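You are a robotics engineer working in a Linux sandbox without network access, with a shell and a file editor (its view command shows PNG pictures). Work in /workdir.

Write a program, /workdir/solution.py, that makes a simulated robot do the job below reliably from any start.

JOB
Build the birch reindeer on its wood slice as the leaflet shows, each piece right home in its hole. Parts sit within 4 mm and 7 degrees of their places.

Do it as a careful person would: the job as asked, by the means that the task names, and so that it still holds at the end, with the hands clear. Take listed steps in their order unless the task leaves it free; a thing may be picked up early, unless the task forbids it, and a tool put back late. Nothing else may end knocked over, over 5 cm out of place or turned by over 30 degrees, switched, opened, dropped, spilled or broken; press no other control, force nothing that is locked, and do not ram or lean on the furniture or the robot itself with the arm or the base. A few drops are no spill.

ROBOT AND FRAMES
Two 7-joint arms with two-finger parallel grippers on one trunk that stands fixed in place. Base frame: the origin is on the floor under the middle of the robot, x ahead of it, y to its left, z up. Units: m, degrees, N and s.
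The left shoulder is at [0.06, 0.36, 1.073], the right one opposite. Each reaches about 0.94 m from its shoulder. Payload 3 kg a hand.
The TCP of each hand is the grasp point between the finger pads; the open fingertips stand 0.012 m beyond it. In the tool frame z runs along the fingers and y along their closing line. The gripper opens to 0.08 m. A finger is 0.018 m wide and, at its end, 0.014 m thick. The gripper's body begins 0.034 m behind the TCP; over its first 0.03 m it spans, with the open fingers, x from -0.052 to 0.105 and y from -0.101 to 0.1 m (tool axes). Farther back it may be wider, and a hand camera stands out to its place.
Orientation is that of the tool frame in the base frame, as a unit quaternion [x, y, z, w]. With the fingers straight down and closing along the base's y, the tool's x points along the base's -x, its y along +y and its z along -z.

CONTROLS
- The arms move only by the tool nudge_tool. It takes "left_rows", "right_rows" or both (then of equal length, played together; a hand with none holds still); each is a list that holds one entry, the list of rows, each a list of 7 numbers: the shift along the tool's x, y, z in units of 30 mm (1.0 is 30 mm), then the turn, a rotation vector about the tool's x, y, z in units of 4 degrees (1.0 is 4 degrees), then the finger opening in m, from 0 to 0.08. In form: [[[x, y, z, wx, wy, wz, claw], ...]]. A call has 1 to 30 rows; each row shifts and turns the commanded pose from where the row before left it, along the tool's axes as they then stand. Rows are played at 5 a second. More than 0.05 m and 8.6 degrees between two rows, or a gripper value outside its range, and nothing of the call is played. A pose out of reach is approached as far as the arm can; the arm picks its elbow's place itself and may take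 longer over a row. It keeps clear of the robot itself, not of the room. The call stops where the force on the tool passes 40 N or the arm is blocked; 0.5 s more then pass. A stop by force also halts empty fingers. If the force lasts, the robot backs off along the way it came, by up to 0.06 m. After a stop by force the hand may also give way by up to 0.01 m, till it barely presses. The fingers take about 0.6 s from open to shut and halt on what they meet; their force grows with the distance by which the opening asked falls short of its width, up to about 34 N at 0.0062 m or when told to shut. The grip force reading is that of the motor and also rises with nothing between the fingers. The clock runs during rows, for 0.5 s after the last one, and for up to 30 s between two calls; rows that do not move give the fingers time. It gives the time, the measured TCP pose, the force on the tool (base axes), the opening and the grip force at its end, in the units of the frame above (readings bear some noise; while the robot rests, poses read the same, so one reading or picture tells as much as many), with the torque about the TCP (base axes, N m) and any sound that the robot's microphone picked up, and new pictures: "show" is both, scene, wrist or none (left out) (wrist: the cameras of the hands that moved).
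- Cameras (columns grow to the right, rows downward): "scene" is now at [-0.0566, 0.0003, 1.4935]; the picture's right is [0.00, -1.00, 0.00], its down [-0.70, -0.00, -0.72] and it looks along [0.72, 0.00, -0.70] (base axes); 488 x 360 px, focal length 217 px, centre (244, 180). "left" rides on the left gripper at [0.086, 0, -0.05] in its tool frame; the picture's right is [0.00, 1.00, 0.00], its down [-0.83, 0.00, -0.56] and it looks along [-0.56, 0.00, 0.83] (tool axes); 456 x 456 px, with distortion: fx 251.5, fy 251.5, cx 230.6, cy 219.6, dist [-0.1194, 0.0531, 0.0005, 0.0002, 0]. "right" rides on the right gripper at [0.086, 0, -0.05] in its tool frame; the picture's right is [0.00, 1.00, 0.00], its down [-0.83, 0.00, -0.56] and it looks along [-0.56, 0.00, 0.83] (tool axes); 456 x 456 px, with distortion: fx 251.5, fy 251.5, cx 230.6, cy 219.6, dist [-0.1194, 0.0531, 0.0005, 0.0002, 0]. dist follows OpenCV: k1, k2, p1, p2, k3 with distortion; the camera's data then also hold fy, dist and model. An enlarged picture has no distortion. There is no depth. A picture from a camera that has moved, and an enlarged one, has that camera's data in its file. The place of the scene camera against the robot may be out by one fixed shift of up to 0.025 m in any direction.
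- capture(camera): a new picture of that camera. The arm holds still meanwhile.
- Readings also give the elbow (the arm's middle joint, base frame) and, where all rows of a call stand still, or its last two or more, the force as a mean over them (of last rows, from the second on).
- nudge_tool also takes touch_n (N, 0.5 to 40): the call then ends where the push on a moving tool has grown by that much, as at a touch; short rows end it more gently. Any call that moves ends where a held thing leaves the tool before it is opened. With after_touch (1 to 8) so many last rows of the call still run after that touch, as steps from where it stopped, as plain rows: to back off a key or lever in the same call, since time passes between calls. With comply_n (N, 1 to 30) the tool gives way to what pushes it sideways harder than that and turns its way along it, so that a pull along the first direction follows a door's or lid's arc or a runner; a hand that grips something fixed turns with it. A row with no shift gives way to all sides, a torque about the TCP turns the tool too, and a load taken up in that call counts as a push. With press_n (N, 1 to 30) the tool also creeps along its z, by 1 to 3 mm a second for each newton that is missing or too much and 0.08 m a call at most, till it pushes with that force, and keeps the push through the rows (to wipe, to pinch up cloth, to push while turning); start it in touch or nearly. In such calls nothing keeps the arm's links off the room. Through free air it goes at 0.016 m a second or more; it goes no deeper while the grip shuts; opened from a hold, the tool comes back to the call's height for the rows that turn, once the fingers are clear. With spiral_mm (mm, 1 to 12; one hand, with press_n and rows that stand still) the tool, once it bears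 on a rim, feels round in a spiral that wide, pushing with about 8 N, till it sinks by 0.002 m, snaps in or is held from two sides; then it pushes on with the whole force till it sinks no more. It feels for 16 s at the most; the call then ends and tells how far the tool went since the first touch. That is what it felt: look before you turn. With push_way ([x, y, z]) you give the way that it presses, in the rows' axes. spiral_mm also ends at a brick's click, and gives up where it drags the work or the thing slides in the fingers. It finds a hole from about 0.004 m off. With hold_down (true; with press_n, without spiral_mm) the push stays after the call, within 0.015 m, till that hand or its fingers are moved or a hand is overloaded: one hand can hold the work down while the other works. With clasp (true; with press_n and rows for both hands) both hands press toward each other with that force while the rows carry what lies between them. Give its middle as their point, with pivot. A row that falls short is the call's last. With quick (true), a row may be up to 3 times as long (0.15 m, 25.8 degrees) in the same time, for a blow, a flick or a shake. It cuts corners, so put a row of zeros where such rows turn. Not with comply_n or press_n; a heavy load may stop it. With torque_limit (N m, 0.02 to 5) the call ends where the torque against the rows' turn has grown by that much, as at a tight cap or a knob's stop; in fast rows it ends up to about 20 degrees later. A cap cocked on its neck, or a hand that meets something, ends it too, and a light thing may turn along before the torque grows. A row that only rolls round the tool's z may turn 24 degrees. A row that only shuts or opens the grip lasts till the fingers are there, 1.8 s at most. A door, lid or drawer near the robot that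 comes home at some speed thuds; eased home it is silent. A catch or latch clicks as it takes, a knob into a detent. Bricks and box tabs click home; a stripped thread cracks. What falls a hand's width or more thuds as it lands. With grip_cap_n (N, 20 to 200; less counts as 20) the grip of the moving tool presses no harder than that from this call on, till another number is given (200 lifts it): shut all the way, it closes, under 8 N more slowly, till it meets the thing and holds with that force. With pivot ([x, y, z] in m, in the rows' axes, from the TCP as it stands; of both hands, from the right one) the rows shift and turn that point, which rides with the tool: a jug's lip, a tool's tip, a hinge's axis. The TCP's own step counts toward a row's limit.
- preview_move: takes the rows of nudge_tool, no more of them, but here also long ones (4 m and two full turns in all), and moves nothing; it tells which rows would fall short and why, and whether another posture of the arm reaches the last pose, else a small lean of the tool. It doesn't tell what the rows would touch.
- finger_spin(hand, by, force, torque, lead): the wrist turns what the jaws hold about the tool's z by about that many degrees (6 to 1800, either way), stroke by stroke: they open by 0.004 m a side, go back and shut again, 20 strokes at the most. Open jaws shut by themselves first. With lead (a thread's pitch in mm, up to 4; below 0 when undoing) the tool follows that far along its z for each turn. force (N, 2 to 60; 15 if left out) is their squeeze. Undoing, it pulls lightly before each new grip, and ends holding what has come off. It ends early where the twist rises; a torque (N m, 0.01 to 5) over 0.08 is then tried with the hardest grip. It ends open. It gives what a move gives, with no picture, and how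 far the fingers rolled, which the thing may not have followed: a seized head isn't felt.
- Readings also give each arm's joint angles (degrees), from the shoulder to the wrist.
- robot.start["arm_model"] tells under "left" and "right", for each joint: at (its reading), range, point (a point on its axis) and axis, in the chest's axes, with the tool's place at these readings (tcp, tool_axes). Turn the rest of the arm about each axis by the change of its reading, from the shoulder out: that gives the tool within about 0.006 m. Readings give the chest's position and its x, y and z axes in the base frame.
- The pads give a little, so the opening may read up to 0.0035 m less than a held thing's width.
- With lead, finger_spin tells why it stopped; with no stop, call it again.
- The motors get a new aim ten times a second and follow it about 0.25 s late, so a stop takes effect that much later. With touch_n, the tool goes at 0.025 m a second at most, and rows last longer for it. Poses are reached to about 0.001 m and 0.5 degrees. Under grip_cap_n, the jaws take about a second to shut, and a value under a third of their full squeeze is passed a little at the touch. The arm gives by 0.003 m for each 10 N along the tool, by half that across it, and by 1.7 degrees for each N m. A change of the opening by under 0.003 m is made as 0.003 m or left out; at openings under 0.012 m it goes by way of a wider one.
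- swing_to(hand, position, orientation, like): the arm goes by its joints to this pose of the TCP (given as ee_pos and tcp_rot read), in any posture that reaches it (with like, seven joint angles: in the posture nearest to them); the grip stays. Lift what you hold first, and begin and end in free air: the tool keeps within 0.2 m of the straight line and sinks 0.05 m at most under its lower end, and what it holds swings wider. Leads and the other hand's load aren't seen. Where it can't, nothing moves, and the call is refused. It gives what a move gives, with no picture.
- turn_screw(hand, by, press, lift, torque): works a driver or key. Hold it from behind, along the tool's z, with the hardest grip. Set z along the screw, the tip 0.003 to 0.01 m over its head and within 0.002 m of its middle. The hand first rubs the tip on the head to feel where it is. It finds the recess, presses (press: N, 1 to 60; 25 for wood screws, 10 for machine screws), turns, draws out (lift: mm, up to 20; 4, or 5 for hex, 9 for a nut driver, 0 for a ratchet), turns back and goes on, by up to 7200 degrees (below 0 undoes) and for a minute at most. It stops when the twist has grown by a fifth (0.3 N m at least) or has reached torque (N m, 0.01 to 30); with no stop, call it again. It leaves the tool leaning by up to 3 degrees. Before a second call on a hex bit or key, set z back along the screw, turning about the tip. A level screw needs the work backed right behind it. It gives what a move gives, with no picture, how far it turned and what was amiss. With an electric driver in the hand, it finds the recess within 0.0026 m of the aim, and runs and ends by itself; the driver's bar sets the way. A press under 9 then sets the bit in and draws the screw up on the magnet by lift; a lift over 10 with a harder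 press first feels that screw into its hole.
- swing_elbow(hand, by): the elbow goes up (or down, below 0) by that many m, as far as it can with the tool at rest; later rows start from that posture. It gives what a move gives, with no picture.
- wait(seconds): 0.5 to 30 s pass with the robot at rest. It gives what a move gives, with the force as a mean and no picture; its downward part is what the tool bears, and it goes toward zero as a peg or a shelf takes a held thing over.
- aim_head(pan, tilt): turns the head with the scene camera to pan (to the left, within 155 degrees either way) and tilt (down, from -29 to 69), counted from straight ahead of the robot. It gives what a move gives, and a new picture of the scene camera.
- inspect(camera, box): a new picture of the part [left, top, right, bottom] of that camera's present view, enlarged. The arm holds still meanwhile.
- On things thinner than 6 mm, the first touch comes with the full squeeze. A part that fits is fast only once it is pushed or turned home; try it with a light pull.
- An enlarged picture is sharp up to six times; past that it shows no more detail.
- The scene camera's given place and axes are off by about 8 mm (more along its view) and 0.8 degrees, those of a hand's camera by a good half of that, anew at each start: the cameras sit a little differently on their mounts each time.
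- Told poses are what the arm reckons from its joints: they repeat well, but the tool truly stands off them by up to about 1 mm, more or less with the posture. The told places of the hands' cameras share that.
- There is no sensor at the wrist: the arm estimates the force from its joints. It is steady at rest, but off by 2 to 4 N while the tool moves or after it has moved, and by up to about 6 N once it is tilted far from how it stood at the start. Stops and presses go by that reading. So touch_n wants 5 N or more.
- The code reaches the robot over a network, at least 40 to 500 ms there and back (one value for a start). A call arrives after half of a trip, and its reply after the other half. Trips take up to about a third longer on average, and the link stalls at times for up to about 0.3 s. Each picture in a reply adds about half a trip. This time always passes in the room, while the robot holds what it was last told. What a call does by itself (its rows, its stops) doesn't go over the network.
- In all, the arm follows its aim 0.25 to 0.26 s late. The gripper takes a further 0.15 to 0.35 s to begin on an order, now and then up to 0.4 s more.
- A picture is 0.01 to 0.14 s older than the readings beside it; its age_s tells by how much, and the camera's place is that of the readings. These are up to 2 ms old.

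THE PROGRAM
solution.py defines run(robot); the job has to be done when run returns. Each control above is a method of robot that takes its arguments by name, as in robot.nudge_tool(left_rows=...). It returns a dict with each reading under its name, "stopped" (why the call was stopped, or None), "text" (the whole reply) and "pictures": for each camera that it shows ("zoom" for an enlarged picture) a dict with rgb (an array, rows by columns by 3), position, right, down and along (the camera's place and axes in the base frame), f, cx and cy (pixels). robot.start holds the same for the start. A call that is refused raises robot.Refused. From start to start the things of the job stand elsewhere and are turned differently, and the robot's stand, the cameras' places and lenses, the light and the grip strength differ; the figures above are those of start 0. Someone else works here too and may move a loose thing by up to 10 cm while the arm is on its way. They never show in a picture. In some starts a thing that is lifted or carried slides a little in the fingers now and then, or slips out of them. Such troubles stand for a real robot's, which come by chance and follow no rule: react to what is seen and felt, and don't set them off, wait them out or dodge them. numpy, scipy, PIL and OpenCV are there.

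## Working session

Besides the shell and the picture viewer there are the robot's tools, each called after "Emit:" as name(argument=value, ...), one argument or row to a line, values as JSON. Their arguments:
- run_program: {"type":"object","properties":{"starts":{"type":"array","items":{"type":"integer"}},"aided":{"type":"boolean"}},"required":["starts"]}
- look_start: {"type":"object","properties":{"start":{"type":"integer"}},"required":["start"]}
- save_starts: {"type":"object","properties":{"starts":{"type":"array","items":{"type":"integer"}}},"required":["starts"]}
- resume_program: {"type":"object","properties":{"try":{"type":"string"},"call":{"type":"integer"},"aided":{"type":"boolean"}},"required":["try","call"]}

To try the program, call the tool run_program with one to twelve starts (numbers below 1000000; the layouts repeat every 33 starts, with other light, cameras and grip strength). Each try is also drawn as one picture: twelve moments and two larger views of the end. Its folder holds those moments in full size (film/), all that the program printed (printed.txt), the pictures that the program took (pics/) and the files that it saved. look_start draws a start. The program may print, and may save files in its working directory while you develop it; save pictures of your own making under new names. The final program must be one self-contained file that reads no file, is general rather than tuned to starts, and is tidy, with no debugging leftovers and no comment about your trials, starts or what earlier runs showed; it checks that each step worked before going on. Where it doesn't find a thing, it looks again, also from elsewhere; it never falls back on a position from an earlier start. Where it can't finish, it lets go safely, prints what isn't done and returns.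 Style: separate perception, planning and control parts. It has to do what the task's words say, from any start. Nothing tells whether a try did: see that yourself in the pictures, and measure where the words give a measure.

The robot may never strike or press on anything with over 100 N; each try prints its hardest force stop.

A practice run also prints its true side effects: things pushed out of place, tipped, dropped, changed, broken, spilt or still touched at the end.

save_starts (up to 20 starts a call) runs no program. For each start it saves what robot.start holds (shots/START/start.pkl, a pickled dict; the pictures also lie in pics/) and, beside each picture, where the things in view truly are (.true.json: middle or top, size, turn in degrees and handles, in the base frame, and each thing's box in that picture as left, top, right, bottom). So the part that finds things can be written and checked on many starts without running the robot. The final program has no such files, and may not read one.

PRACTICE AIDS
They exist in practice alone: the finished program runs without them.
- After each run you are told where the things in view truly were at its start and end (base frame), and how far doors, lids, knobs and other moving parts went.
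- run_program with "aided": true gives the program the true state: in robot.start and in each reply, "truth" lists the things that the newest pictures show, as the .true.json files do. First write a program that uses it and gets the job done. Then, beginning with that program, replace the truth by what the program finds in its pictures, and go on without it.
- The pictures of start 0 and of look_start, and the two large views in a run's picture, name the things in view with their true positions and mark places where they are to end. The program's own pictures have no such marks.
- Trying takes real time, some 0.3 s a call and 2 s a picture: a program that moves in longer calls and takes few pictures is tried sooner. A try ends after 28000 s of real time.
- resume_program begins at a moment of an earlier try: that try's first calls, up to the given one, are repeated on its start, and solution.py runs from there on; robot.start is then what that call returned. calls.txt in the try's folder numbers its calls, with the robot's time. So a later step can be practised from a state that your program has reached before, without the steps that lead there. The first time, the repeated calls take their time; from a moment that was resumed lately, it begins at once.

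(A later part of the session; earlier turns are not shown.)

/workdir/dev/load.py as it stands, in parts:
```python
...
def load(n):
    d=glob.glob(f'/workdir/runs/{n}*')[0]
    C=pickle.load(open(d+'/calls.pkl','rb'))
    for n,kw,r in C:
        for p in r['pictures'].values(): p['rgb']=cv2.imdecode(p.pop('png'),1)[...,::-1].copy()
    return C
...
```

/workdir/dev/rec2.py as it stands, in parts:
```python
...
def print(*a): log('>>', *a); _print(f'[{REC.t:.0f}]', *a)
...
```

```bash
cd /workdir && export OMP_NUM_THREADS=1 && python - <<'EOF'
import pickle,glob
c=pickle.load(open(glob.glob('runs/047_start230/calls.pkl')[0],'rb'))
last=[x for x in c if x[2].get('truth')][-1]
for t in last[2]['truth'][:12]: print(str(t)[:230])
EOF
ls dev | tr '\n' ' '; ls /workdir | tr '\n' ' '; sed -n '/^/p' runs/052_start257/printed.txt | sed -n 12,14p; awk '$1>=745 && $1<=800' runs/052_start257/calls.txt | wc -l
```

```text
{'name': 'small birch slice', 'centre': [0.737, -0.029, 0.752], 'size': [0.156, 0.156, 0.024], 'yaw': -87.0, 'tilt': 0, 'foot_top_z': [0.74, 0.764]}
{'name': 'thin birch leg', 'centre': [0.729, -0.071, 0.792], 'size': [0.012, 0.012, 0.085], 'yaw': -42.0, 'tilt': 0, 'foot_top_z': [0.75, 0.835]}
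{'name': 'thin birch leg', 'centre': [0.746, 0.013, 0.792], 'size': [0.012, 0.012, 0.085], 'yaw': -72.0, 'tilt': 0, 'foot_top_z': [0.75, 0.835]}
{'name': 'thin birch leg', 'centre': [0.75, -0.07, 0.792], 'size': [0.012, 0.012, 0.085], 'yaw': 48.0, 'tilt': 0, 'foot_top_z': [0.75, 0.835]}
{'name': 'thin birch leg', 'centre': [0.724, 0.012, 0.792], 'size': [0.012, 0.012, 0.085], 'yaw': -117.0, 'tilt': 0, 'foot_top_z': [0.75, 0.835]}
{'name': 'reindeer body', 'centre': [0.737, -0.029, 0.844], 'size': [0.135, 0.051, 0.043], 'yaw': -87.0, 'tilt': 0, 'foot_top_z': [0.823, 0.866]}
{'name': 'thick birch neck', 'centre': [0.734, 0.016, 0.878], 'size': [0.016, 0.016, 0.06], 'yaw': 31.0, 'tilt': 2, 'foot_top_z': [0.848, 0.908]}
{'name': 'red collar ring', 'centre': [0.735, 0.015, 0.873], 'size': [0.03, 0.03, 0.014], 'yaw': -152.0, 'tilt': 2, 'foot_top_z': [0.865, 0.881]}
{'name': 'reindeer head', 'centre': [0.733, 0.031, 0.91], 'size': [0.072, 0.039, 0.034], 'yaw': -86.0, 'tilt': 6, 'foot_top_z': [0.889, 0.93]}
{'name': 'brown antler', 'centre': [0.707, 0.02, 0.947], 'size': [0.042, 0.004, 0.072], 'yaw': -176.0, 'tilt': 7, 'foot_top_z': [0.91, 0.984]}
{'name': 'brown antler', 'centre': [0.759, 0.023, 0.948], 'size': [0.042, 0.004, 0.072], 'yaw': 3.0, 'tilt': 7, 'foot_top_z': [0.911, 0.984]}
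{'name': 'red nose', 'centre': [0.731, 0.07, 0.903], 'size': [0.02, 0.02, 0.036], 'yaw': 11.0, 'tilt': 98, 'foot_top_z': [0.886, 0.919]}
ba0.py col.py cover.py drop.py e1.py e10.py e2.py e3.py e4.py e5.py e6.py e7.py e8.py e9.py ed.py kin_dev.py lib0.py lineup.py load.py meas.py meas_antler.py meas_tab.py mock.py mockall.sh mounts.pkl mstate.py near.py picmap.py reach.py rec.py rec2.py refit.py shapes_dev.py spot.py state.py stuck.py surveys.py sv t1.py t2.py t3.py tedge.py thand.py tight.py tplan.py track.py tsurvey.py tsv.py vmeas.py vsurvey.py vworld.py why.py build.sh dev lay.py mont.py pics plotlay.py prog.py runs shots solution.py src start0 The antler is in.
Setback: the nose is no longer in the right hand.
Setback: no nose is to be seen.
56
```

```bash
cd /workdir && export OMP_NUM_THREADS=1 && python - <<'EOF'
import pickle,glob,itertools
for f in sorted(glob.glob('runs/*/calls.pkl')):
    try: c=pickle.load(open(f,'rb'))
    except Exception as e: continue
    seq=[]; cur={}
    for i,x in enumerate(c):
        tr=x[2].get('truth')
        if not tr: continue
        d={}
        for t in tr: d.setdefault(t['name'],[]).append(t)
        h=d.get('reindeer head'); n=d.get('thick birch neck')
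        if h and n and abs(h[0]['centre'][2]-0.9095)<0.0021 and abs(n[0]['centre'][2]-0.878)<0.0015:
            ant=sum(abs(t['centre'][2]-0.947)<0.003 for t in d.get('brown antler',[]))
            seq.append((i,n[0].get('tilt'),h[0].get('tilt'),ant))
    if seq:
        s=[k for k,_ in itertools.groupby([(a,b) for _,a,b,_ in seq])]
        print(f.split('/')[1],'neck/head tilt:',' '.join(f'{a}/{b}' for a,b in s[:6]),'...',f'{s[-1][0]}/{s[-1][1]}','antlers',seq[-1][3])
EOF
```

```text
047_start214 neck/head tilt: 4/10 ... 4/10 antlers 1
047_start226 neck/head tilt: 0/1 4/10 4/11 4/10 ... 4/10 antlers 1
047_start230 neck/head tilt: 0/0 2/5 2/6 2/5 2/6 2/5 ... 2/6 antlers 2
048_start214 neck/head tilt: 4/10 ... 4/10 antlers 1
049_start214 neck/head tilt: 4/10 4/11 ... 4/11 antlers 2
```

```bash
cd /workdir && export OMP_NUM_THREADS=1 && grep -n "symmetries" src/*.py | cut -c1-190; sed -n '/^class Kind/,/^class Thing/p' src/20_models.py | cut -c1-150 | head -90; grep -n "^def peg_kind" -A10 src/20_models.py | cut -c1-150; grep -n "^def usable_grips" -A48 src/20_models.py | cut -c1-150
```

```text
src/20_models.py:153:        self.symmetries = np.array([twin @ spin for twin in [np.eye(4)] + self.twins
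src/20_models.py:178:        for rest, twin in itertools.product(rests, self.symmetries[::len(SPINS) // 2 if self.spins else 1]):
src/40_planning.py:337:    turns = kind.symmetries[:1] if all(grip.rough for grip in grips) else kind.symmetries
class Kind:
    """All that is known beforehand about one kind of thing."""
    name: str
    colour: int
    solids: list
    rests: list                                       # poses on a table at z = 0, the usual one first
    edges: list = field(default_factory=list)
    rounded: list = field(default_factory=list)       # solids whose silhouette shows
    spots: list = field(default_factory=list)         # dark marks
    spins: bool = False                               # it is the same all round its z
    twins: list = field(default_factory=list)         # other turns that leave it the same
    grips: list = field(default_factory=list)
    entry: float = 0.0                                # how far it travels from its hole's mouth to home
    hole_x: float = 0.0                               # where along x it is plugged together
    count: int = 1
    propped: int = 0                                  # in so many of the first rests it is in a block, or balanced

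    def __post_init__(self):
        self.firm_rests = self.rests[self.propped:]
        self.points = np.concatenate([s.surface(4 * MM) for s in self.solids])
        self.tip = np.array([self.hole_x, 0, self.points[:, 2].min()])
        self.size = np.linalg.norm(self.points, axis=1).max()
        self.symmetries = np.array([twin @ spin for twin in [np.eye(4)] + self.twins
                                    for spin in (SPINS if self.spins else SPINS[:1])])

    def distance(self, points):
        return np.min([s.distance(points) for s in self.solids], 0)

    def apart(self, a, b):
        """How far the shape at one pose lies from the shape at another, at the most."""
        marks = np.array([self.points[:, 2].min() * Z, self.points[:, 2].max() * Z]) if self.spins else self.points[::7]
        return np.linalg.norm(apply(a, marks) - apply(b, marks), axis=1).max()

    def tidied(self, pose):
        """The same placing with its y level, for a kind that is the same all round."""
        return pose @ turn(Z, heading(pose[2, :2])) if self.spins and abs(pose[2, 2]) < 0.99 else pose

    def aligned(self, pose, other):
        """The same placing, turned as much like another as this kind's symmetry allows."""
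        if not self.spins:
            return pose
        axis = pose[:3, 2] * (-1 if self.twins and pose[:3, 2] @ other[:3, 2] < 0 else 1)
        return frame((swing(other[:3, 2], axis) @ other)[:3, :3], pose[:3, 3])

    def at_rest(self, pose, ground):
        """The rest on level ground that is next to a pose; None if there is none near it."""
        rests = sorted(self.rests, key=lambda rest: abs(pose[2, 3] - ground - rest[2, 3]))
        for rest, twin in itertools.product(rests, self.symmetries[::len(SPINS) // 2 if self.spins else 1]):
            change = pose @ twin @ inverse(rest)
            if angle_between(change[:3, 2], Z) < 12 and abs(pose[2, 3] - ground - rest[2, 3]) < 5 * MM:
                return shift(*pose[:2, 3], ground) @ turn(Z, heading(change[:3, 0])) @ rest
        return None

    def outline(self, pose, eye):
        """The edges that can be seen from the eye, in the part's own frame."""
        eye = apply(inverse(pose), eye)
        edge = np.concatenate(self.edges + [silhouette(s, eye) for s in self.rounded])
        return edge[(self.distance(edge[:, 0]) > -0.25 * MM) & ~hidden(eye, edge[:, 0], self.solids)]


def peg_kind(name, radius, length, rests, entry, count):
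    half = length / 2
    shank, lying = rod(radius, 2 - half, half - 2), at_mm(z=radius) @ turn(Y, 90)
    return Kind(name, PALE, [shank, rod(radius - 2, -half, half)], [*rests, at_mm(z=half), lying],
                [circle((0, 0, s * z), r, count=24) for s in (1, -1) for z, r in ((half, radius - 2), (half - 2, radius))],
                [shank], spins=True, twins=[turn(Y, 180)], entry=entry * MM, count=count, propped=2 * len(rests),
                grips=grips_at([(0, half - 21, 0), (0, half - 11, 0.7), (0, half - 5, 1.2)], 2 * radius, range(0, 91, 15))
                + grips_lying(lying, half - 13, 2 * radius, (0, 15, 30, 45))
                + [grip for z in np.arange(0, half - 18, 7) for grip in grips_lying(lying, z, 2 * radius, (-20, 0, 20))])


def lever_limit(trunk):
    """How far from its middle a log can be held, in mm: any farther and it droops in the fingers, or they miss it."""
    return min(trunk.high[0] / MM - 12, 42)


def log_kind(name, radius, length, flat, features, spots, entry, hole_x=0, knobs=()):
    trunk, half = log(radius, length, flat), length / 2
    farthest = lever_limit(trunk)
    places = [(f * farthest, 5, 1.5 * f * f) for f in np.linspace(-1, 1, 7)]
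    grips = grips_at(places, 2 * radius, (0, 10, 20, 30, 45, 60), (0, 180))
    grips += [Grip(turn(X, roll) @ grip.pose, grip.width, grip.cost + 1.5) for roll in (12, -12)
              for grip in grips_at([(x, 8, cost) for x, _, cost in places], 2 * radius, (0, 15, 35), (0, 180))]
    grips += grips_at([(s * farthest, 0, 2) for s in (1, -1)], 2 * radius, (90, 120, 150, 180), (0, 180))
    if length * MM < FULLY_OPEN:
        grips += grips_at([(0, 6, 1.2)], length, (0, 15, 30, 45, 90, 135, 180), (0, 180), heading=90)
    return Kind(name, PALE, [trunk, *knobs],
                [at_mm(z=flat), at_mm(z=radius) @ turn(X, 180), at_mm(z=half) @ turn(Y, 90), at_mm(z=half) @ turn(Y, -90)],
                log_edges(radius, length, flat) + features, [trunk, *knobs], spots,
                grips=grips, entry=entry * MM, hole_x=hole_x * MM)
191:def peg_kind(name, radius, length, rests, entry, count):
192-    half = length / 2
193-    shank, lying = rod(radius, 2 - half, half - 2), at_mm(z=radius) @ turn(Y, 90)
194-    return Kind(name, PALE, [shank, rod(radius - 2, -half, half)], [*rests, at_mm(z=half), lying],
195-                [circle((0, 0, s * z), r, count=24) for s in (1, -1) for z, r in ((half, radius - 2), (half - 2, radius))],
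196-                [shank], spins=True, twins=[turn(Y, 180)], entry=entry * MM, count=count, propped=2 * len(rests),
197-                grips=grips_at([(0, half - 21, 0), (0, half - 11, 0.7), (0, half - 5, 1.2)], 2 * radius, range(0, 91, 15))
198-                + grips_lying(lying, half - 13, 2 * radius, (0, 15, 30, 45))
199-                + [grip for z in np.arange(0, half - 18, 7) for grip in grips_lying(lying, z, 2 * radius, (-20, 0, 20))])
200-
201-
384:def usable_grips(kind):
385-    return [grip for grip in kind.grips if fits(kind, grip)]
386-
387-
388-def grips_for(part):
389-    """The grips on a loose part. A log that has rolled off its flat can also be taken across as it lies."""
390-    kind = part.kind
391-    if kind not in LOGS or abs(part.pose[2, 0]) > 0.3 or part.pose[2, 2] > 0.9:
392-        return usable_grips(kind)
393-    roll, farthest = turn(X, heading(part.pose[2, [2, 1]])), lever_limit(kind.solids[0])
394-    _, y, z = apply(roll, kind.solids[0].surface(2 * MM)).T
395-    between = y[np.abs(z - 3 * MM) < 13 * MM]
396-    middle = inverse(roll) @ shift(y=between.min() + np.ptp(between) / 2)
397-    places = [(x, 3, 1) for x in np.linspace(-farthest, farthest, 7)]
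398-    across = [replace(grip, pose=middle @ grip.pose, rough=True)
399-              for grip in grips_at(places, round(np.ptp(between) / MM), (0, 15, 30, 45), (0, 180))]
400-    return usable_grips(kind) + [grip for grip in across if fits(kind, grip)]
401-
402-
403-def rough_grips(part):
404-    """Grips from above at all headings, that do no more than get hold of a part as it lies."""
405-    kind, points, grips = part.kind, part.points, []
406-    middle = part.tip - 3 * MM * Z if part.on_its_ball else part.position if kind.spins else points.mean(0)
407-    skim = CLOSE_SKIM if kind is ANTLER else SKIM
408-    places = ([(along, 0) for along in (0, 12, -12, 24, -24)] if kind in PEGS and abs(part.pose[2, 2]) < 0.3
409-              else [(0, 0), (0, 4), (0, -4)] + [(-9, 0)] * part.on_its_ball)
410-    for (along, aside), towards, lean in itertools.product(places, np.arange(0, 360, 7.5), (-48, -35, -18, 0, 18, 35, 48)):
411-        point = middle + along * MM * part.pose[:3, 2]
412-        tool = shift(*point) @ turn(Z, towards) @ at_mm(aside) @ skimming(point[2] - points[:, 2].min(), lean, skim)
413-        x, y, z = apply(inverse(tool), points).T
414-        between = y[(np.abs(x) < 13 * MM) & (z < 13 * MM)]
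415-        width = round(np.ptp(between), 3)
416-        pose = inverse(part.pose) @ tool @ shift(y=between.min() + width / 2)
417-        if width < (35 if along else 70) * MM and not (aside and abs(lean) > 40):
418-            grips.append(Grip(pose, width, width / (25 * MM) + abs(lean) / 40 + abs(aside) / 4 + (along == -9), rough=True))
419-    return [grip for grip in grips if fits(kind, grip)]
420-
421-
422-def pushing_grips(part, way):
423-    """Ways to set nearly shut fingers just behind a part, so as to push it in a level direction."""
424-    rear, grips = part.position + ((part.points - part.position) @ way).min() * way, []
425-    for aside, back, spin in itertools.product((0, 20, -20, 35, -35), (0, 25), range(0, 360, 90)):
426-        tool = (shift(*rear) @ turn(Z, heading(way)) @ at_mm(-(26 if spin % 180 else 10.5), 0, 12) @ shift(-PUSH_GAP)
427-                @ turn(X, aside) @ turn(Y, -back) @ turn(Z, spin) @ DOWN)
428-        grips.append(Grip(inverse(part.pose) @ tool, 4 * MM, rough=True))
429-    return [grip for grip in grips if fits(part.kind, grip)]
430-
431-
432-@functools.cache
```

```bash
cd /workdir && export OMP_NUM_THREADS=1 && cat > dev/droop.py <<'EOF'
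import pickle,glob,sys,numpy as np
rows=[]
for f in sorted(glob.glob('runs/'+(sys.argv[1] if len(sys.argv)>1 else '')+'*/states.pkl')):
    S=pickle.load(open(f,'rb'))
    a=[s for s in S if 5 in s['built'] and 6 not in s['built']]; z=[s for s in S if 8 in s['built'] and 9 in s['built'] and 4 in s['built']]
    if not a or not z or not a[0]['why'].startswith('add'): continue
    a,z=a[0],z[-1]; B=a['built'][4][1]; N=a['built'][5][1]
    h=min(a['hands'],key=lambda h:np.linalg.norm(h['tool'][:3,3]-N[:3,3]))
    y=h['tool'][:3,1]@B[:3,:3]; spin=np.degrees(np.arctan2(y[1],y[0]))
    tilt=np.degrees(np.arccos(z['built'][8][1][:3,2]@z['built'][4][1][:3,2]))
    rows.append((spin%30,f.split('/')[1],spin,tilt,np.degrees(np.arccos(-h['tool'][2,2]))))
for r in sorted(rows): print(f'mod30 {r[0]:5.1f} droop {r[3]:5.1f}  {r[1]} spin {r[2]:.0f} lean {r[4]:.0f}')
EOF
python dev/droop.py
```

```text
mod30   0.1 droop   6.9  041_start199 spin -150 lean 15
mod30   0.1 droop  19.3  028_start93 spin 150 lean 30
mod30   0.2 droop   9.0  035_start146 spin 0 lean 15
mod30   0.3 droop  11.0  031_start102 spin -150 lean 0
mod30   0.3 droop  10.5  047_start214 spin -180 lean 15
mod30  14.7 droop  10.9  040_start157 spin -165 lean 15
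mod30  14.7 droop   7.6  041_start198 spin -165 lean 15
mod30  14.8 droop   6.5  040_start153 spin -105 lean 30
mod30  14.8 droop   5.4  035_start144 spin -165 lean 1
mod30  14.8 droop   6.4  031_start105 spin -45 lean 1
mod30  14.8 droop   5.7  040_start155 spin 105 lean 0
mod30  14.9 droop  10.9  041_start203 spin 45 lean 0
mod30  14.9 droop   4.2  040_start162 spin -15 lean 15
mod30  14.9 droop  10.0  032_start101 spin 75 lean 30
mod30  14.9 droop  10.4  047_start226 spin -15 lean 0
mod30  15.0 droop   5.5  031_start115 spin 165 lean 15
mod30  15.0 droop   5.3  028_start82 spin 165 lean 15
mod30  15.0 droop   9.8  040_start163 spin -15 lean 30
mod30  15.0 droop   9.2  028_start70 spin -165 lean 0
mod30  15.0 droop   5.2  039_start149 spin -135 lean 1
mod30  15.0 droop   6.3  031_start107 spin 165 lean 29
mod30  15.1 droop   6.4  040_start151 spin -75 lean 1
mod30  15.2 droop  10.0  035_start142 spin 135 lean 0
mod30  15.2 droop  10.2  035_start143 spin -75 lean 1
mod30  15.3 droop   5.1  041_start207 spin -135 lean 0
mod30  29.4 droop   5.9  035_start147 spin -91 lean 15
mod30  29.7 droop   9.6  041_start206 spin -0 lean 30
mod30  29.7 droop  10.1  028_start79 spin 150 lean 16
mod30  29.8 droop   6.0  047_start230 spin -30 lean 0
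mod30  29.8 droop   9.7  041_start201 spin -120 lean 1
mod30  29.8 droop   6.8  041_start200 spin 120 lean 0
mod30  29.9 droop  10.4  041_start202 spin 150 lean 1
mod30  29.9 droop   5.8  035_start150 spin -150 lean 0
mod30  29.9 droop   9.9  040_start154 spin 150 lean 15
mod30  29.9 droop   4.9  041_start205 spin -150 lean 15
mod30  30.0 droop   4.9  031_start106 spin -150 lean 15
mod30  30.0 droop  10.6  028_start75 spin -30 lean 1
```

```bash
cd /workdir && export OMP_NUM_THREADS=1 && python - <<'EOF'
import pickle,glob,itertools,numpy as np
from scipy.spatial.transform import Rotation as R
for f in sorted(glob.glob('runs/*/calls.pkl')):
    try: c=pickle.load(open(f,'rb'))
    except Exception as e: continue
    seq=[]; by=None
    for i,x in enumerate(c):
        tr=x[2].get('truth')
        if not tr: continue
        d={}
        for t in tr: d.setdefault(t['name'],t)
        n,b,h=d.get('thick birch neck'),d.get('reindeer body'),d.get('reindeer head')
        if b and abs(b['centre'][2]-0.844)<0.002: by=b['yaw']
        if n:
            r=x[2]; held=''
            for s in('left','right'):
                if r[s+'_width']<0.018 and np.linalg.norm(np.array(r[s+'_ee_pos'])-n['centre'])<0.035:
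                    y=R.from_quat(r[s+'_tcp_rot']).as_matrix()[:,1]; held=f"held{(n['yaw']-np.degrees(np.arctan2(y[1],y[0])))%30:.0f},w{r[s+'_width']*1e3:.1f}"
            inn=abs(n['centre'][2]-0.878)<0.0015 and by is not None
            seq.append(f"{n['yaw']:.0f}t{n.get('tilt')}"+(f"({held})" if held else '')+(f"[rel{(n['yaw']-by)%30:.0f}]" if inn else ''))
    if seq: print(f.split('/')[1],' '.join(k for k,_ in itertools.groupby(seq))[:420])
EOF
```

```text
Traceback (most recent call last):
  File "<stdin>", line 17, in <module>
KeyError: 'left_width'
```

```bash
cd /workdir && export OMP_NUM_THREADS=1 && cat > dev/neckyaw.py <<'EOF'
import pickle,glob,itertools,sys,numpy as np
from scipy.spatial.transform import Rotation as R
for f in sorted(glob.glob('runs/'+(sys.argv[1] if len(sys.argv)>1 else '')+'*/calls.pkl')):
    c=pickle.load(open(f,'rb'))
    seq=[]; by=None; r=None
    for i,x in enumerate(c):
        if 'left_width' in x[2]: r=x[2]
        tr=x[2].get('truth')
        if not tr: continue
        d={}
        for t in tr: d.setdefault(t['name'],t)
        n,b,h=d.get('thick birch neck'),d.get('reindeer body'),d.get('reindeer head')
        if b and abs(b['centre'][2]-0.844)<0.002: by=b['yaw']
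        if n:
            held=''
            for s in('left','right'):
                if r[s+'_width']<0.018 and np.linalg.norm(np.array(r[s+'_ee_pos'])-n['centre'])<0.035:
                    y=R.from_quat(r[s+'_tcp_rot']).as_matrix()[:,1]; held=f"held{(n['yaw']-np.degrees(np.arctan2(y[1],y[0])))%30:.0f},w{r[s+'_width']*1e3:.1f}"
            inn=abs(n['centre'][2]-0.878)<0.0015 and by is not None
            seq.append(f"{n['yaw']:.0f}t{n.get('tilt')}"+(f"({held})" if held else '')+(f"[rel{(n['yaw']-by)%30:.0f}]" if inn else ''))
    if seq: print(f.split('/')[1],' '.join(k for k,_ in itertools.groupby(seq))[:420])
EOF
python dev/neckyaw.py
```

```text
006_start20 -16t0
007_start20 -16t0
008_start20 -16t0
009_start20 -16t0 -16t0(held14,w15.6) -16t1(held14,w15.6) -16t0(held14,w15.6) -15t1(held15,w15.6) -15t1(held15,w15.4) 114t67 -87t90
010_start20 -16t0 -15t0(held15,w15.6) -15t0(held15,w15.4) -15t1(held15,w15.4) -15t0(held15,w15.4) -15t0(held15,w15.4)[rel19] -15t0[rel19] -15t3 -15t1[rel19] -15t0[rel19] -16t3 -15t0[rel19] -14t3[rel15] -14t1 -11t5[rel13] -11t5[rel14] -12t5[rel13] -13t5[rel12] -12t15 -15t0[rel13] -15t1[rel13]
011_start20 -15t0[rel19] -16t0[rel18] -16t2[rel18]
012_start20 -16t0[rel18] -16t2[rel18]
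013_start20 -16t0
014_start33 6t0
014_start34 -40t0
015_start37 143t0
015_start38 -156t0
015_start42 47t0
015_start46 41t0
015_start49 123t0
015_start53 -16t0
015_start59 172t0
015_start60 -123t0
015_start61 -179t0
015_start62 77t0
047_start214 123t0 122t0(held17,w15.6) 130t1(held16,w15.6) 130t1(held16,w15.4) 130t0(held16,w15.4) 129t0(held15,w15.4) 129t0(held15,w15.4)[rel16] 129t0[rel16] 129t1[rel16] 129t0[rel16] 128t0[rel15] 128t4[rel15]
047_start226 -179t0 -179t0(held1,w15.9) -167t0(held1,w15.9) -167t0(held1,w15.9)[rel16] -167t0[rel16] -167t4[rel16] -168t4[rel15]
047_start230 14t0 14t0(held29,w15.9) 32t1(held29,w15.9) 32t0(held29,w15.9) 32t0(held29,w15.9)[rel29] 31t0[rel28] 32t0[rel29] 31t2[rel28]
048_start214 128t4[rel15]
049_start214 128t4[rel15]
```

```bash
cd /workdir && export OMP_NUM_THREADS=1 && cat > dev/droop.py <<'EOF'
import pickle,glob,sys,numpy as np
rows=[]
for f in sorted(glob.glob('runs/'+(sys.argv[1] if len(sys.argv)>1 else '')+'*/states.pkl')):
    S=pickle.load(open(f,'rb'))
    a=[s for s in S if 5 in s['built'] and 6 not in s['built']]; z=[s for s in S if 8 in s['built'] and 9 in s['built'] and 4 in s['built']]
    if not a or not z or not a[0]['why'].startswith('add'): continue
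    a,z=a[0],z[-1]; B=a['built'][4][1]; N=a['built'][5][1]
    k=int(np.argmin([np.linalg.norm(h['tool'][:3,3]-N[:3,3]) for h in a['hands']])); h=a['hands'][k]; nm=('left','right')[k]
    y=h['tool'][:3,1]@B[:3,:3]; spin=np.degrees(np.arctan2(y[1],y[0]))
    tilt=np.degrees(np.arccos(z['built'][8][1][:3,2]@z['built'][4][1][:3,2]))
    c=pickle.load(open(f.replace('states','calls'),'rb'))
    W=[(i,x[2][nm+'_width']*1e3,x[2][nm+'_grip_force']) for i,x in enumerate(c[:a['call']]) if nm+'_width' in x[2] and i>a['call']-60]
    while W and not 14.5<W[-1][1]<16.6: W.pop()
    w=[]
    while W and 14.5<W[-1][1]<16.6: w.insert(0,W.pop())
    if not w: continue
    rows.append((int(round(spin/15))%2,np.mean([x[1] for x in w[-5:]]),f.split('/')[1],tilt,np.degrees(np.arccos(-h['tool'][2,2])),[round(x[1],1) for x in w[:3]],np.ptp([x[1] for x in w[-8:]]),w[-1][2]))
for r in sorted(rows): print(f'spin%30={15*r[0]:2d} w {r[1]:.2f} droop {r[3]:5.1f} {r[2]} lean {r[4]:.0f} first {r[5]} ptp {r[6]:.1f} F {r[7]}')
EOF
python dev/droop.py; grep -n "neck" runs/047_start230/log.txt | head -12 | cut -c1-170
```

```text
spin%30= 0 w 15.20 droop   9.9 040_start154 lean 15 first [15.6, 15.2, 15.2] ptp 0.0 F 43.2
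spin%30= 0 w 15.36 droop  19.3 028_start93 lean 30 first [15.6, 15.6, 15.6] ptp 0.4 F 37.8
spin%30= 0 w 15.40 droop  10.6 028_start75 lean 1 first [15.4, 15.4, 15.4] ptp 0.0 F 22.1
spin%30= 0 w 15.40 droop  10.5 047_start214 lean 15 first [15.6, 15.6, 15.6] ptp 0.0 F 27.1
spin%30= 0 w 15.44 droop  10.1 028_start79 lean 16 first [15.6, 15.6, 15.6] ptp 0.2 F 31.3
spin%30= 0 w 15.80 droop   5.9 035_start147 lean 15 first [15.8, 15.8, 15.8] ptp 0.0 F 37.9
spin%30= 0 w 15.80 droop   6.9 041_start199 lean 15 first [15.8, 15.8, 15.8] ptp 0.0 F 45.3
spin%30= 0 w 15.80 droop   9.7 041_start201 lean 1 first [15.8, 15.8, 15.8] ptp 0.0 F 31.9
spin%30= 0 w 15.80 droop  10.4 041_start202 lean 1 first [15.8, 15.8, 15.8] ptp 0.0 F 27.8
spin%30= 0 w 15.90 droop  11.0 031_start102 lean 0 first [15.9, 15.9, 15.9] ptp 0.0 F 41.0
spin%30= 0 w 15.90 droop   5.8 035_start150 lean 0 first [15.9, 15.9, 15.9] ptp 0.0 F 20.3
spin%30= 0 w 15.90 droop   6.8 041_start200 lean 0 first [15.9, 15.9, 15.9] ptp 0.0 F 20.4
spin%30= 0 w 15.90 droop   9.6 041_start206 lean 30 first [15.9, 15.9, 15.9] ptp 0.0 F 21.9
spin%30= 0 w 15.90 droop   6.0 047_start230 lean 0 first [15.9, 15.9, 15.9] ptp 0.0 F 20.9
spin%30= 0 w 16.00 droop   9.0 035_start146 lean 15 first [16.0, 16.0, 16.0] ptp 0.0 F 26.7
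spin%30= 0 w 16.00 droop   4.9 041_start205 lean 15 first [16.0, 16.0, 16.0] ptp 0.0 F 25.8
spin%30= 0 w 16.10 droop   4.9 031_start106 lean 15 first [16.1, 16.1, 16.1] ptp 0.0 F 28.1
spin%30=15 w 15.30 droop   5.3 028_start82 lean 15 first [15.3, 15.3, 15.3] ptp 0.0 F 35.7
spin%30=15 w 15.30 droop   5.5 031_start115 lean 15 first [15.5, 15.5, 15.5] ptp 0.0 F 41.1
spin%30=15 w 15.40 droop   6.4 040_start151 lean 1 first [15.4, 15.4, 15.4] ptp 0.0 F 44.0
spin%30=15 w 15.40 droop   5.7 040_start155 lean 0 first [15.5, 15.5, 15.5] ptp 0.0 F 24.2
spin%30=15 w 15.40 droop   4.2 040_start162 lean 15 first [15.6, 15.6, 15.6] ptp 0.0 F 21.7
spin%30=15 w 15.40 droop   5.1 041_start207 lean 0 first [15.6, 15.6, 15.5] ptp 0.0 F 37.0
spin%30=15 w 15.50 droop   5.4 035_start144 lean 1 first [15.5, 15.5, 15.5] ptp 0.0 F 44.8
spin%30=15 w 15.60 droop   6.3 031_start107 lean 29 first [15.8, 15.8, 15.6] ptp 0.0 F 39.4
spin%30=15 w 15.60 droop   5.2 039_start149 lean 1 first [15.6, 15.6, 15.6] ptp 0.0 F 22.2
spin%30=15 w 15.80 droop   9.2 028_start70 lean 0 first [15.8, 15.8, 15.8] ptp 0.0 F 38.2
spin%30=15 w 15.80 droop   6.5 040_start153 lean 30 first [15.8, 15.8, 15.8] ptp 0.0 F 24.0
spin%30=15 w 15.80 droop  10.9 041_start203 lean 0 first [15.8, 15.8, 15.8] ptp 0.0 F 27.1
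spin%30=15 w 15.88 droop   7.6 041_start198 lean 15 first [16.0, 16.0, 16.0] ptp 0.2 F 36.9
spin%30=15 w 15.90 droop   6.4 031_start105 lean 1 first [15.9, 15.9, 15.9] ptp 0.0 F 40.9
spin%30=15 w 15.90 droop  10.2 035_start143 lean 1 first [15.9, 15.9, 15.9] ptp 0.0 F 27.9
spin%30=15 w 15.90 droop  10.4 047_start226 lean 0 first [15.9, 15.9, 15.9] ptp 0.0 F 33.9
spin%30=15 w 16.00 droop  10.0 035_start142 lean 0 first [16.0, 16.0, 16.0] ptp 0.0 F 27.0
spin%30=15 w 16.00 droop   9.8 040_start163 lean 30 first [16.0, 16.0, 16.0] ptp 0.0 F 38.0
spin%30=15 w 16.10 droop  10.9 040_start157 lean 15 first [16.1, 16.1, 16.1] ptp 0.0 F 33.0
80: 163.8 find head[598 -64 754]42 collar[585  20 747]0 leg block[669 278 760]74 nose[729 105 766]0 body[ 610 -235  757]80 tail[ 827 -204  769]0 antler block[ 719 -221  7
184: 525.0 -- S11 call 282 add neck
185: 525.0 plan_fetch neck left 0.0 tilt 0 grip [0. 0. 9.]  
186: 548.6 measure #100 neck STANDING x2 sup 0.81 n263 d [ 0.4 -1.3  1.5] [0.  0.3 0. ] 
189: 558.9 -- S12 call 301 put_in neck
194: 572.6 measure #103 neck LOAD x2 sup 0.78 n185 d [ 0.4  0.3 -0.3] [ 0.2 -0.5  0. ] 
202: 591.5 measure #104 neck SEATED x2 sup 0.82 n194 d [-0.2  0.2  0.2] [ 0.  -0.2  0. ] 
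203: 591.5 check neck proud 0.2 twist 0.0 sway [-0. -0.] 
204: 591.5 >> The neck is in.
```

```bash
cd /workdir && export OMP_NUM_THREADS=1 && grep -n "_LEEWAY =" src/*.py | cut -c1-190; grep -n "^def line\|^def turn\|^def frame\|^def angle_between\|^def heading" -A7 src/10_geometry.py | cut -c1-140; sed -n '/^class Grip/,/^def skimming/p' src/20_models.py | cut -c1-140 | head -50; grep -n "^SPINS\|^NECK\|^PEGS" src/*.py; cat dev/mstate.py | cut -c1-200 | head -20; grep -n "width" dev/mock.py | cut -c1-200 | head
```

```text
src/35_edges.py:24:UNTUNED_LEEWAY = Leeway((6, 6, 5), (0.8, 0.8, 4))
src/35_edges.py:25:STANDING_LEEWAY = Leeway((5, 5, 0.7), (0.8, 0.8, 6))
src/35_edges.py:26:FALLEN_LEEWAY = Leeway((5, 5, 2.5), (7, 7, 8))
src/35_edges.py:27:ROLLING_LEEWAY = Leeway((4, 4, 0.7), (10, 0.8, 6))              # of a log on its round back, with x along it
src/35_edges.py:28:SHANK_LEEWAY = Leeway((0.4, 0.4, 0.4), (3, 3, 4))
src/35_edges.py:29:GUIDE_LEEWAY = Leeway((3, 3, 0.4), (0.25, 0.25, 3))
src/35_edges.py:30:WOBBLE_LEEWAY = Leeway((2.5, 2.5, 1.5), (3, 2, 4))              # of the head on its neck, in its own axes
src/35_edges.py:31:LOAD_LEEWAY = Leeway((3, 0.4, 3), (0.8, 5, 1.2))                # in the tool's axes
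src/35_edges.py:32:ROLLED_LEEWAY = Leeway((3, 0.4, 3), (3, 5, 3))                  # of a pin or a log that was taken up fallen over
src/35_edges.py:33:SLID_LEEWAY = Leeway((6, 0.4, 6), (2.5, 7, 2.5))
src/35_edges.py:34:PASSING_LEEWAY = Leeway((0.8, 1.2, 0.8), (0.6, 0.7, 0.8))
src/35_edges.py:35:SEATED_LEEWAY = Leeway((1.5, 1.5, 4), (1.2, 1.2, 4))            # in the seat's axes
src/35_edges.py:36:STILL_LEEWAY = Leeway((0.4, 0.4, 0.4), (0.2, 0.2, 0.2))         # of what has not moved
src/35_edges.py:37:ARMS_LEEWAY = Leeway((1.5, 1.5, 1.5), (0.25, 0.25, 0.25))       # between what the two arms reckon
12:def frame(rotation=None, position=(0, 0, 0)):
13-    pose = np.eye(4)
14-    if rotation is not None:
15-        pose[:3, :3] = rotation
16-    pose[:3, 3] = position
17-    return pose
18-
19-
--
24:def turn(axis, degrees):
25-    return frame(Rotation.from_rotvec(unit(axis) * np.radians(degrees)).as_matrix())
26-
27-
28-def inverse(pose):
29-    return np.linalg.inv(pose)
30-
31-
--
70:def line(a, b, stride, turning=7.0):
71-    """Poses on the straight way from a to b, at most a stride and so many degrees apart."""
72-    (distance, angle), step = gap(a, b), difference(a, b)
73-    count = int(max(distance / stride, angle / turning)) + 1
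74-    return [twisted(a, step * (k + 1) / count) for k in range(count)]
75-
76-
77:def angle_between(u, v):
78-    return np.degrees(np.arccos(np.clip(unit(u) @ unit(v), -1, 1)))
79-
80-
81:def heading(direction):
82-    return np.degrees(np.arctan2(direction[1], direction[0]))
83-
84-
85-def ramp(values, low, high):
86-    return np.clip((values - low) / (high - low), 0, 1)
87-
88-
class Grip:
    """Where the tool stands in a part's frame, how wide the part is there, and how much it is disliked."""
    pose: np.ndarray
    width: float
    cost: float = 0.0
    rough: bool = False     # the part may turn as the fingers shut, and then be thinner

    @property
    def opening(self):
        """How far the fingers open to come and to go."""
        return min(self.width + (8 if self.rough else 12) * MM, FULLY_OPEN)

    def way_up(self, tool):
        """The way in which a part is taken off the table: out of a tight spot it is drawn along the fingers."""
        return -tool[:3, 2] if self.rough else Z


def grips_at(points, width, tilts, ways=(0,), heading=0):
    """Grips at points (x, z, cost) that close along y and are tilted about that line."""
    return [Grip(turn(Z, heading) @ at_mm(x, 0, z) @ turn(Y, sign * tilt) @ turn(Z, way) @ DOWN, width * MM, cost + 0.012 * tilt)
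            for x, z, cost in points for tilt in tilts for sign in ((1, -1) if tilt % 180 else (1,)) for way in ways]


def skimming(height, lean, skim):
src/20_models.py:12:SPINS = [turn(Z, a) for a in range(0, 360, 15)]
src/20_models.py:254:NECK = peg_kind("neck", 8, 60, rests=[], entry=18, count=1)
src/20_models.py:274:PEGS, LOGS, PINS = (LEG, NECK), (BODY, HEAD), (TAIL, NOSE)
"""mstate.py n: runs the mock on a layout and keeps its snapshots in /tmp/mstate{n}.pkl; builder(n,k) restores one."""
import sys,pickle; sys.path.insert(0,'/workdir'); sys.path.insert(0,'/workdir/dev')
import mock, solution as S
def builder(n,k):
    M=mock.Mock(n); S.REC=S.Rec(M); b=S.Builder(M); St=pickle.load(open(f'/tmp/mstate{n}.pkl','rb'))
    if isinstance(k,tuple): k=next(i for i,s in enumerate(St) if s['why'].startswith('add') and len(s['built'])==k[0])
    S.restore(b,St[k]); return b
if __name__=='__main__':
    for n in map(int,sys.argv[1:]):
        M=mock.Mock(n); mock.setup(M); S.LOG.clear(); S.REC=S.Rec(M); S._print=lambda *a:None
        S._run(S.REC); pickle.dump(S.STATES,open(f'/tmp/mstate{n}.pkl','wb')); open(f'/tmp/mock{n}.txt','w').write('\n'.join(S.LOG))
        sys.stdout.write(f'{n}: '+' | '.join(' '.join(l.split()[2:5]+[w for w in l.split()[5:] if w in('P','PP','R','S')]) for l in S.LOG if 'plan_fetch' in l and 'leg' not in l)+' '+S.LOG[-1][7:40]+'
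        S.STATES.clear(); S.KEEP.clear(); S.MEAS.clear()
35:        if w>0: s.held.pop(h,None); s.state[h+'_width']=w
39:            s.held[h]=(t,inverse(T)@t.pose); s.state[h+'_width']=g.width-0.0015
```

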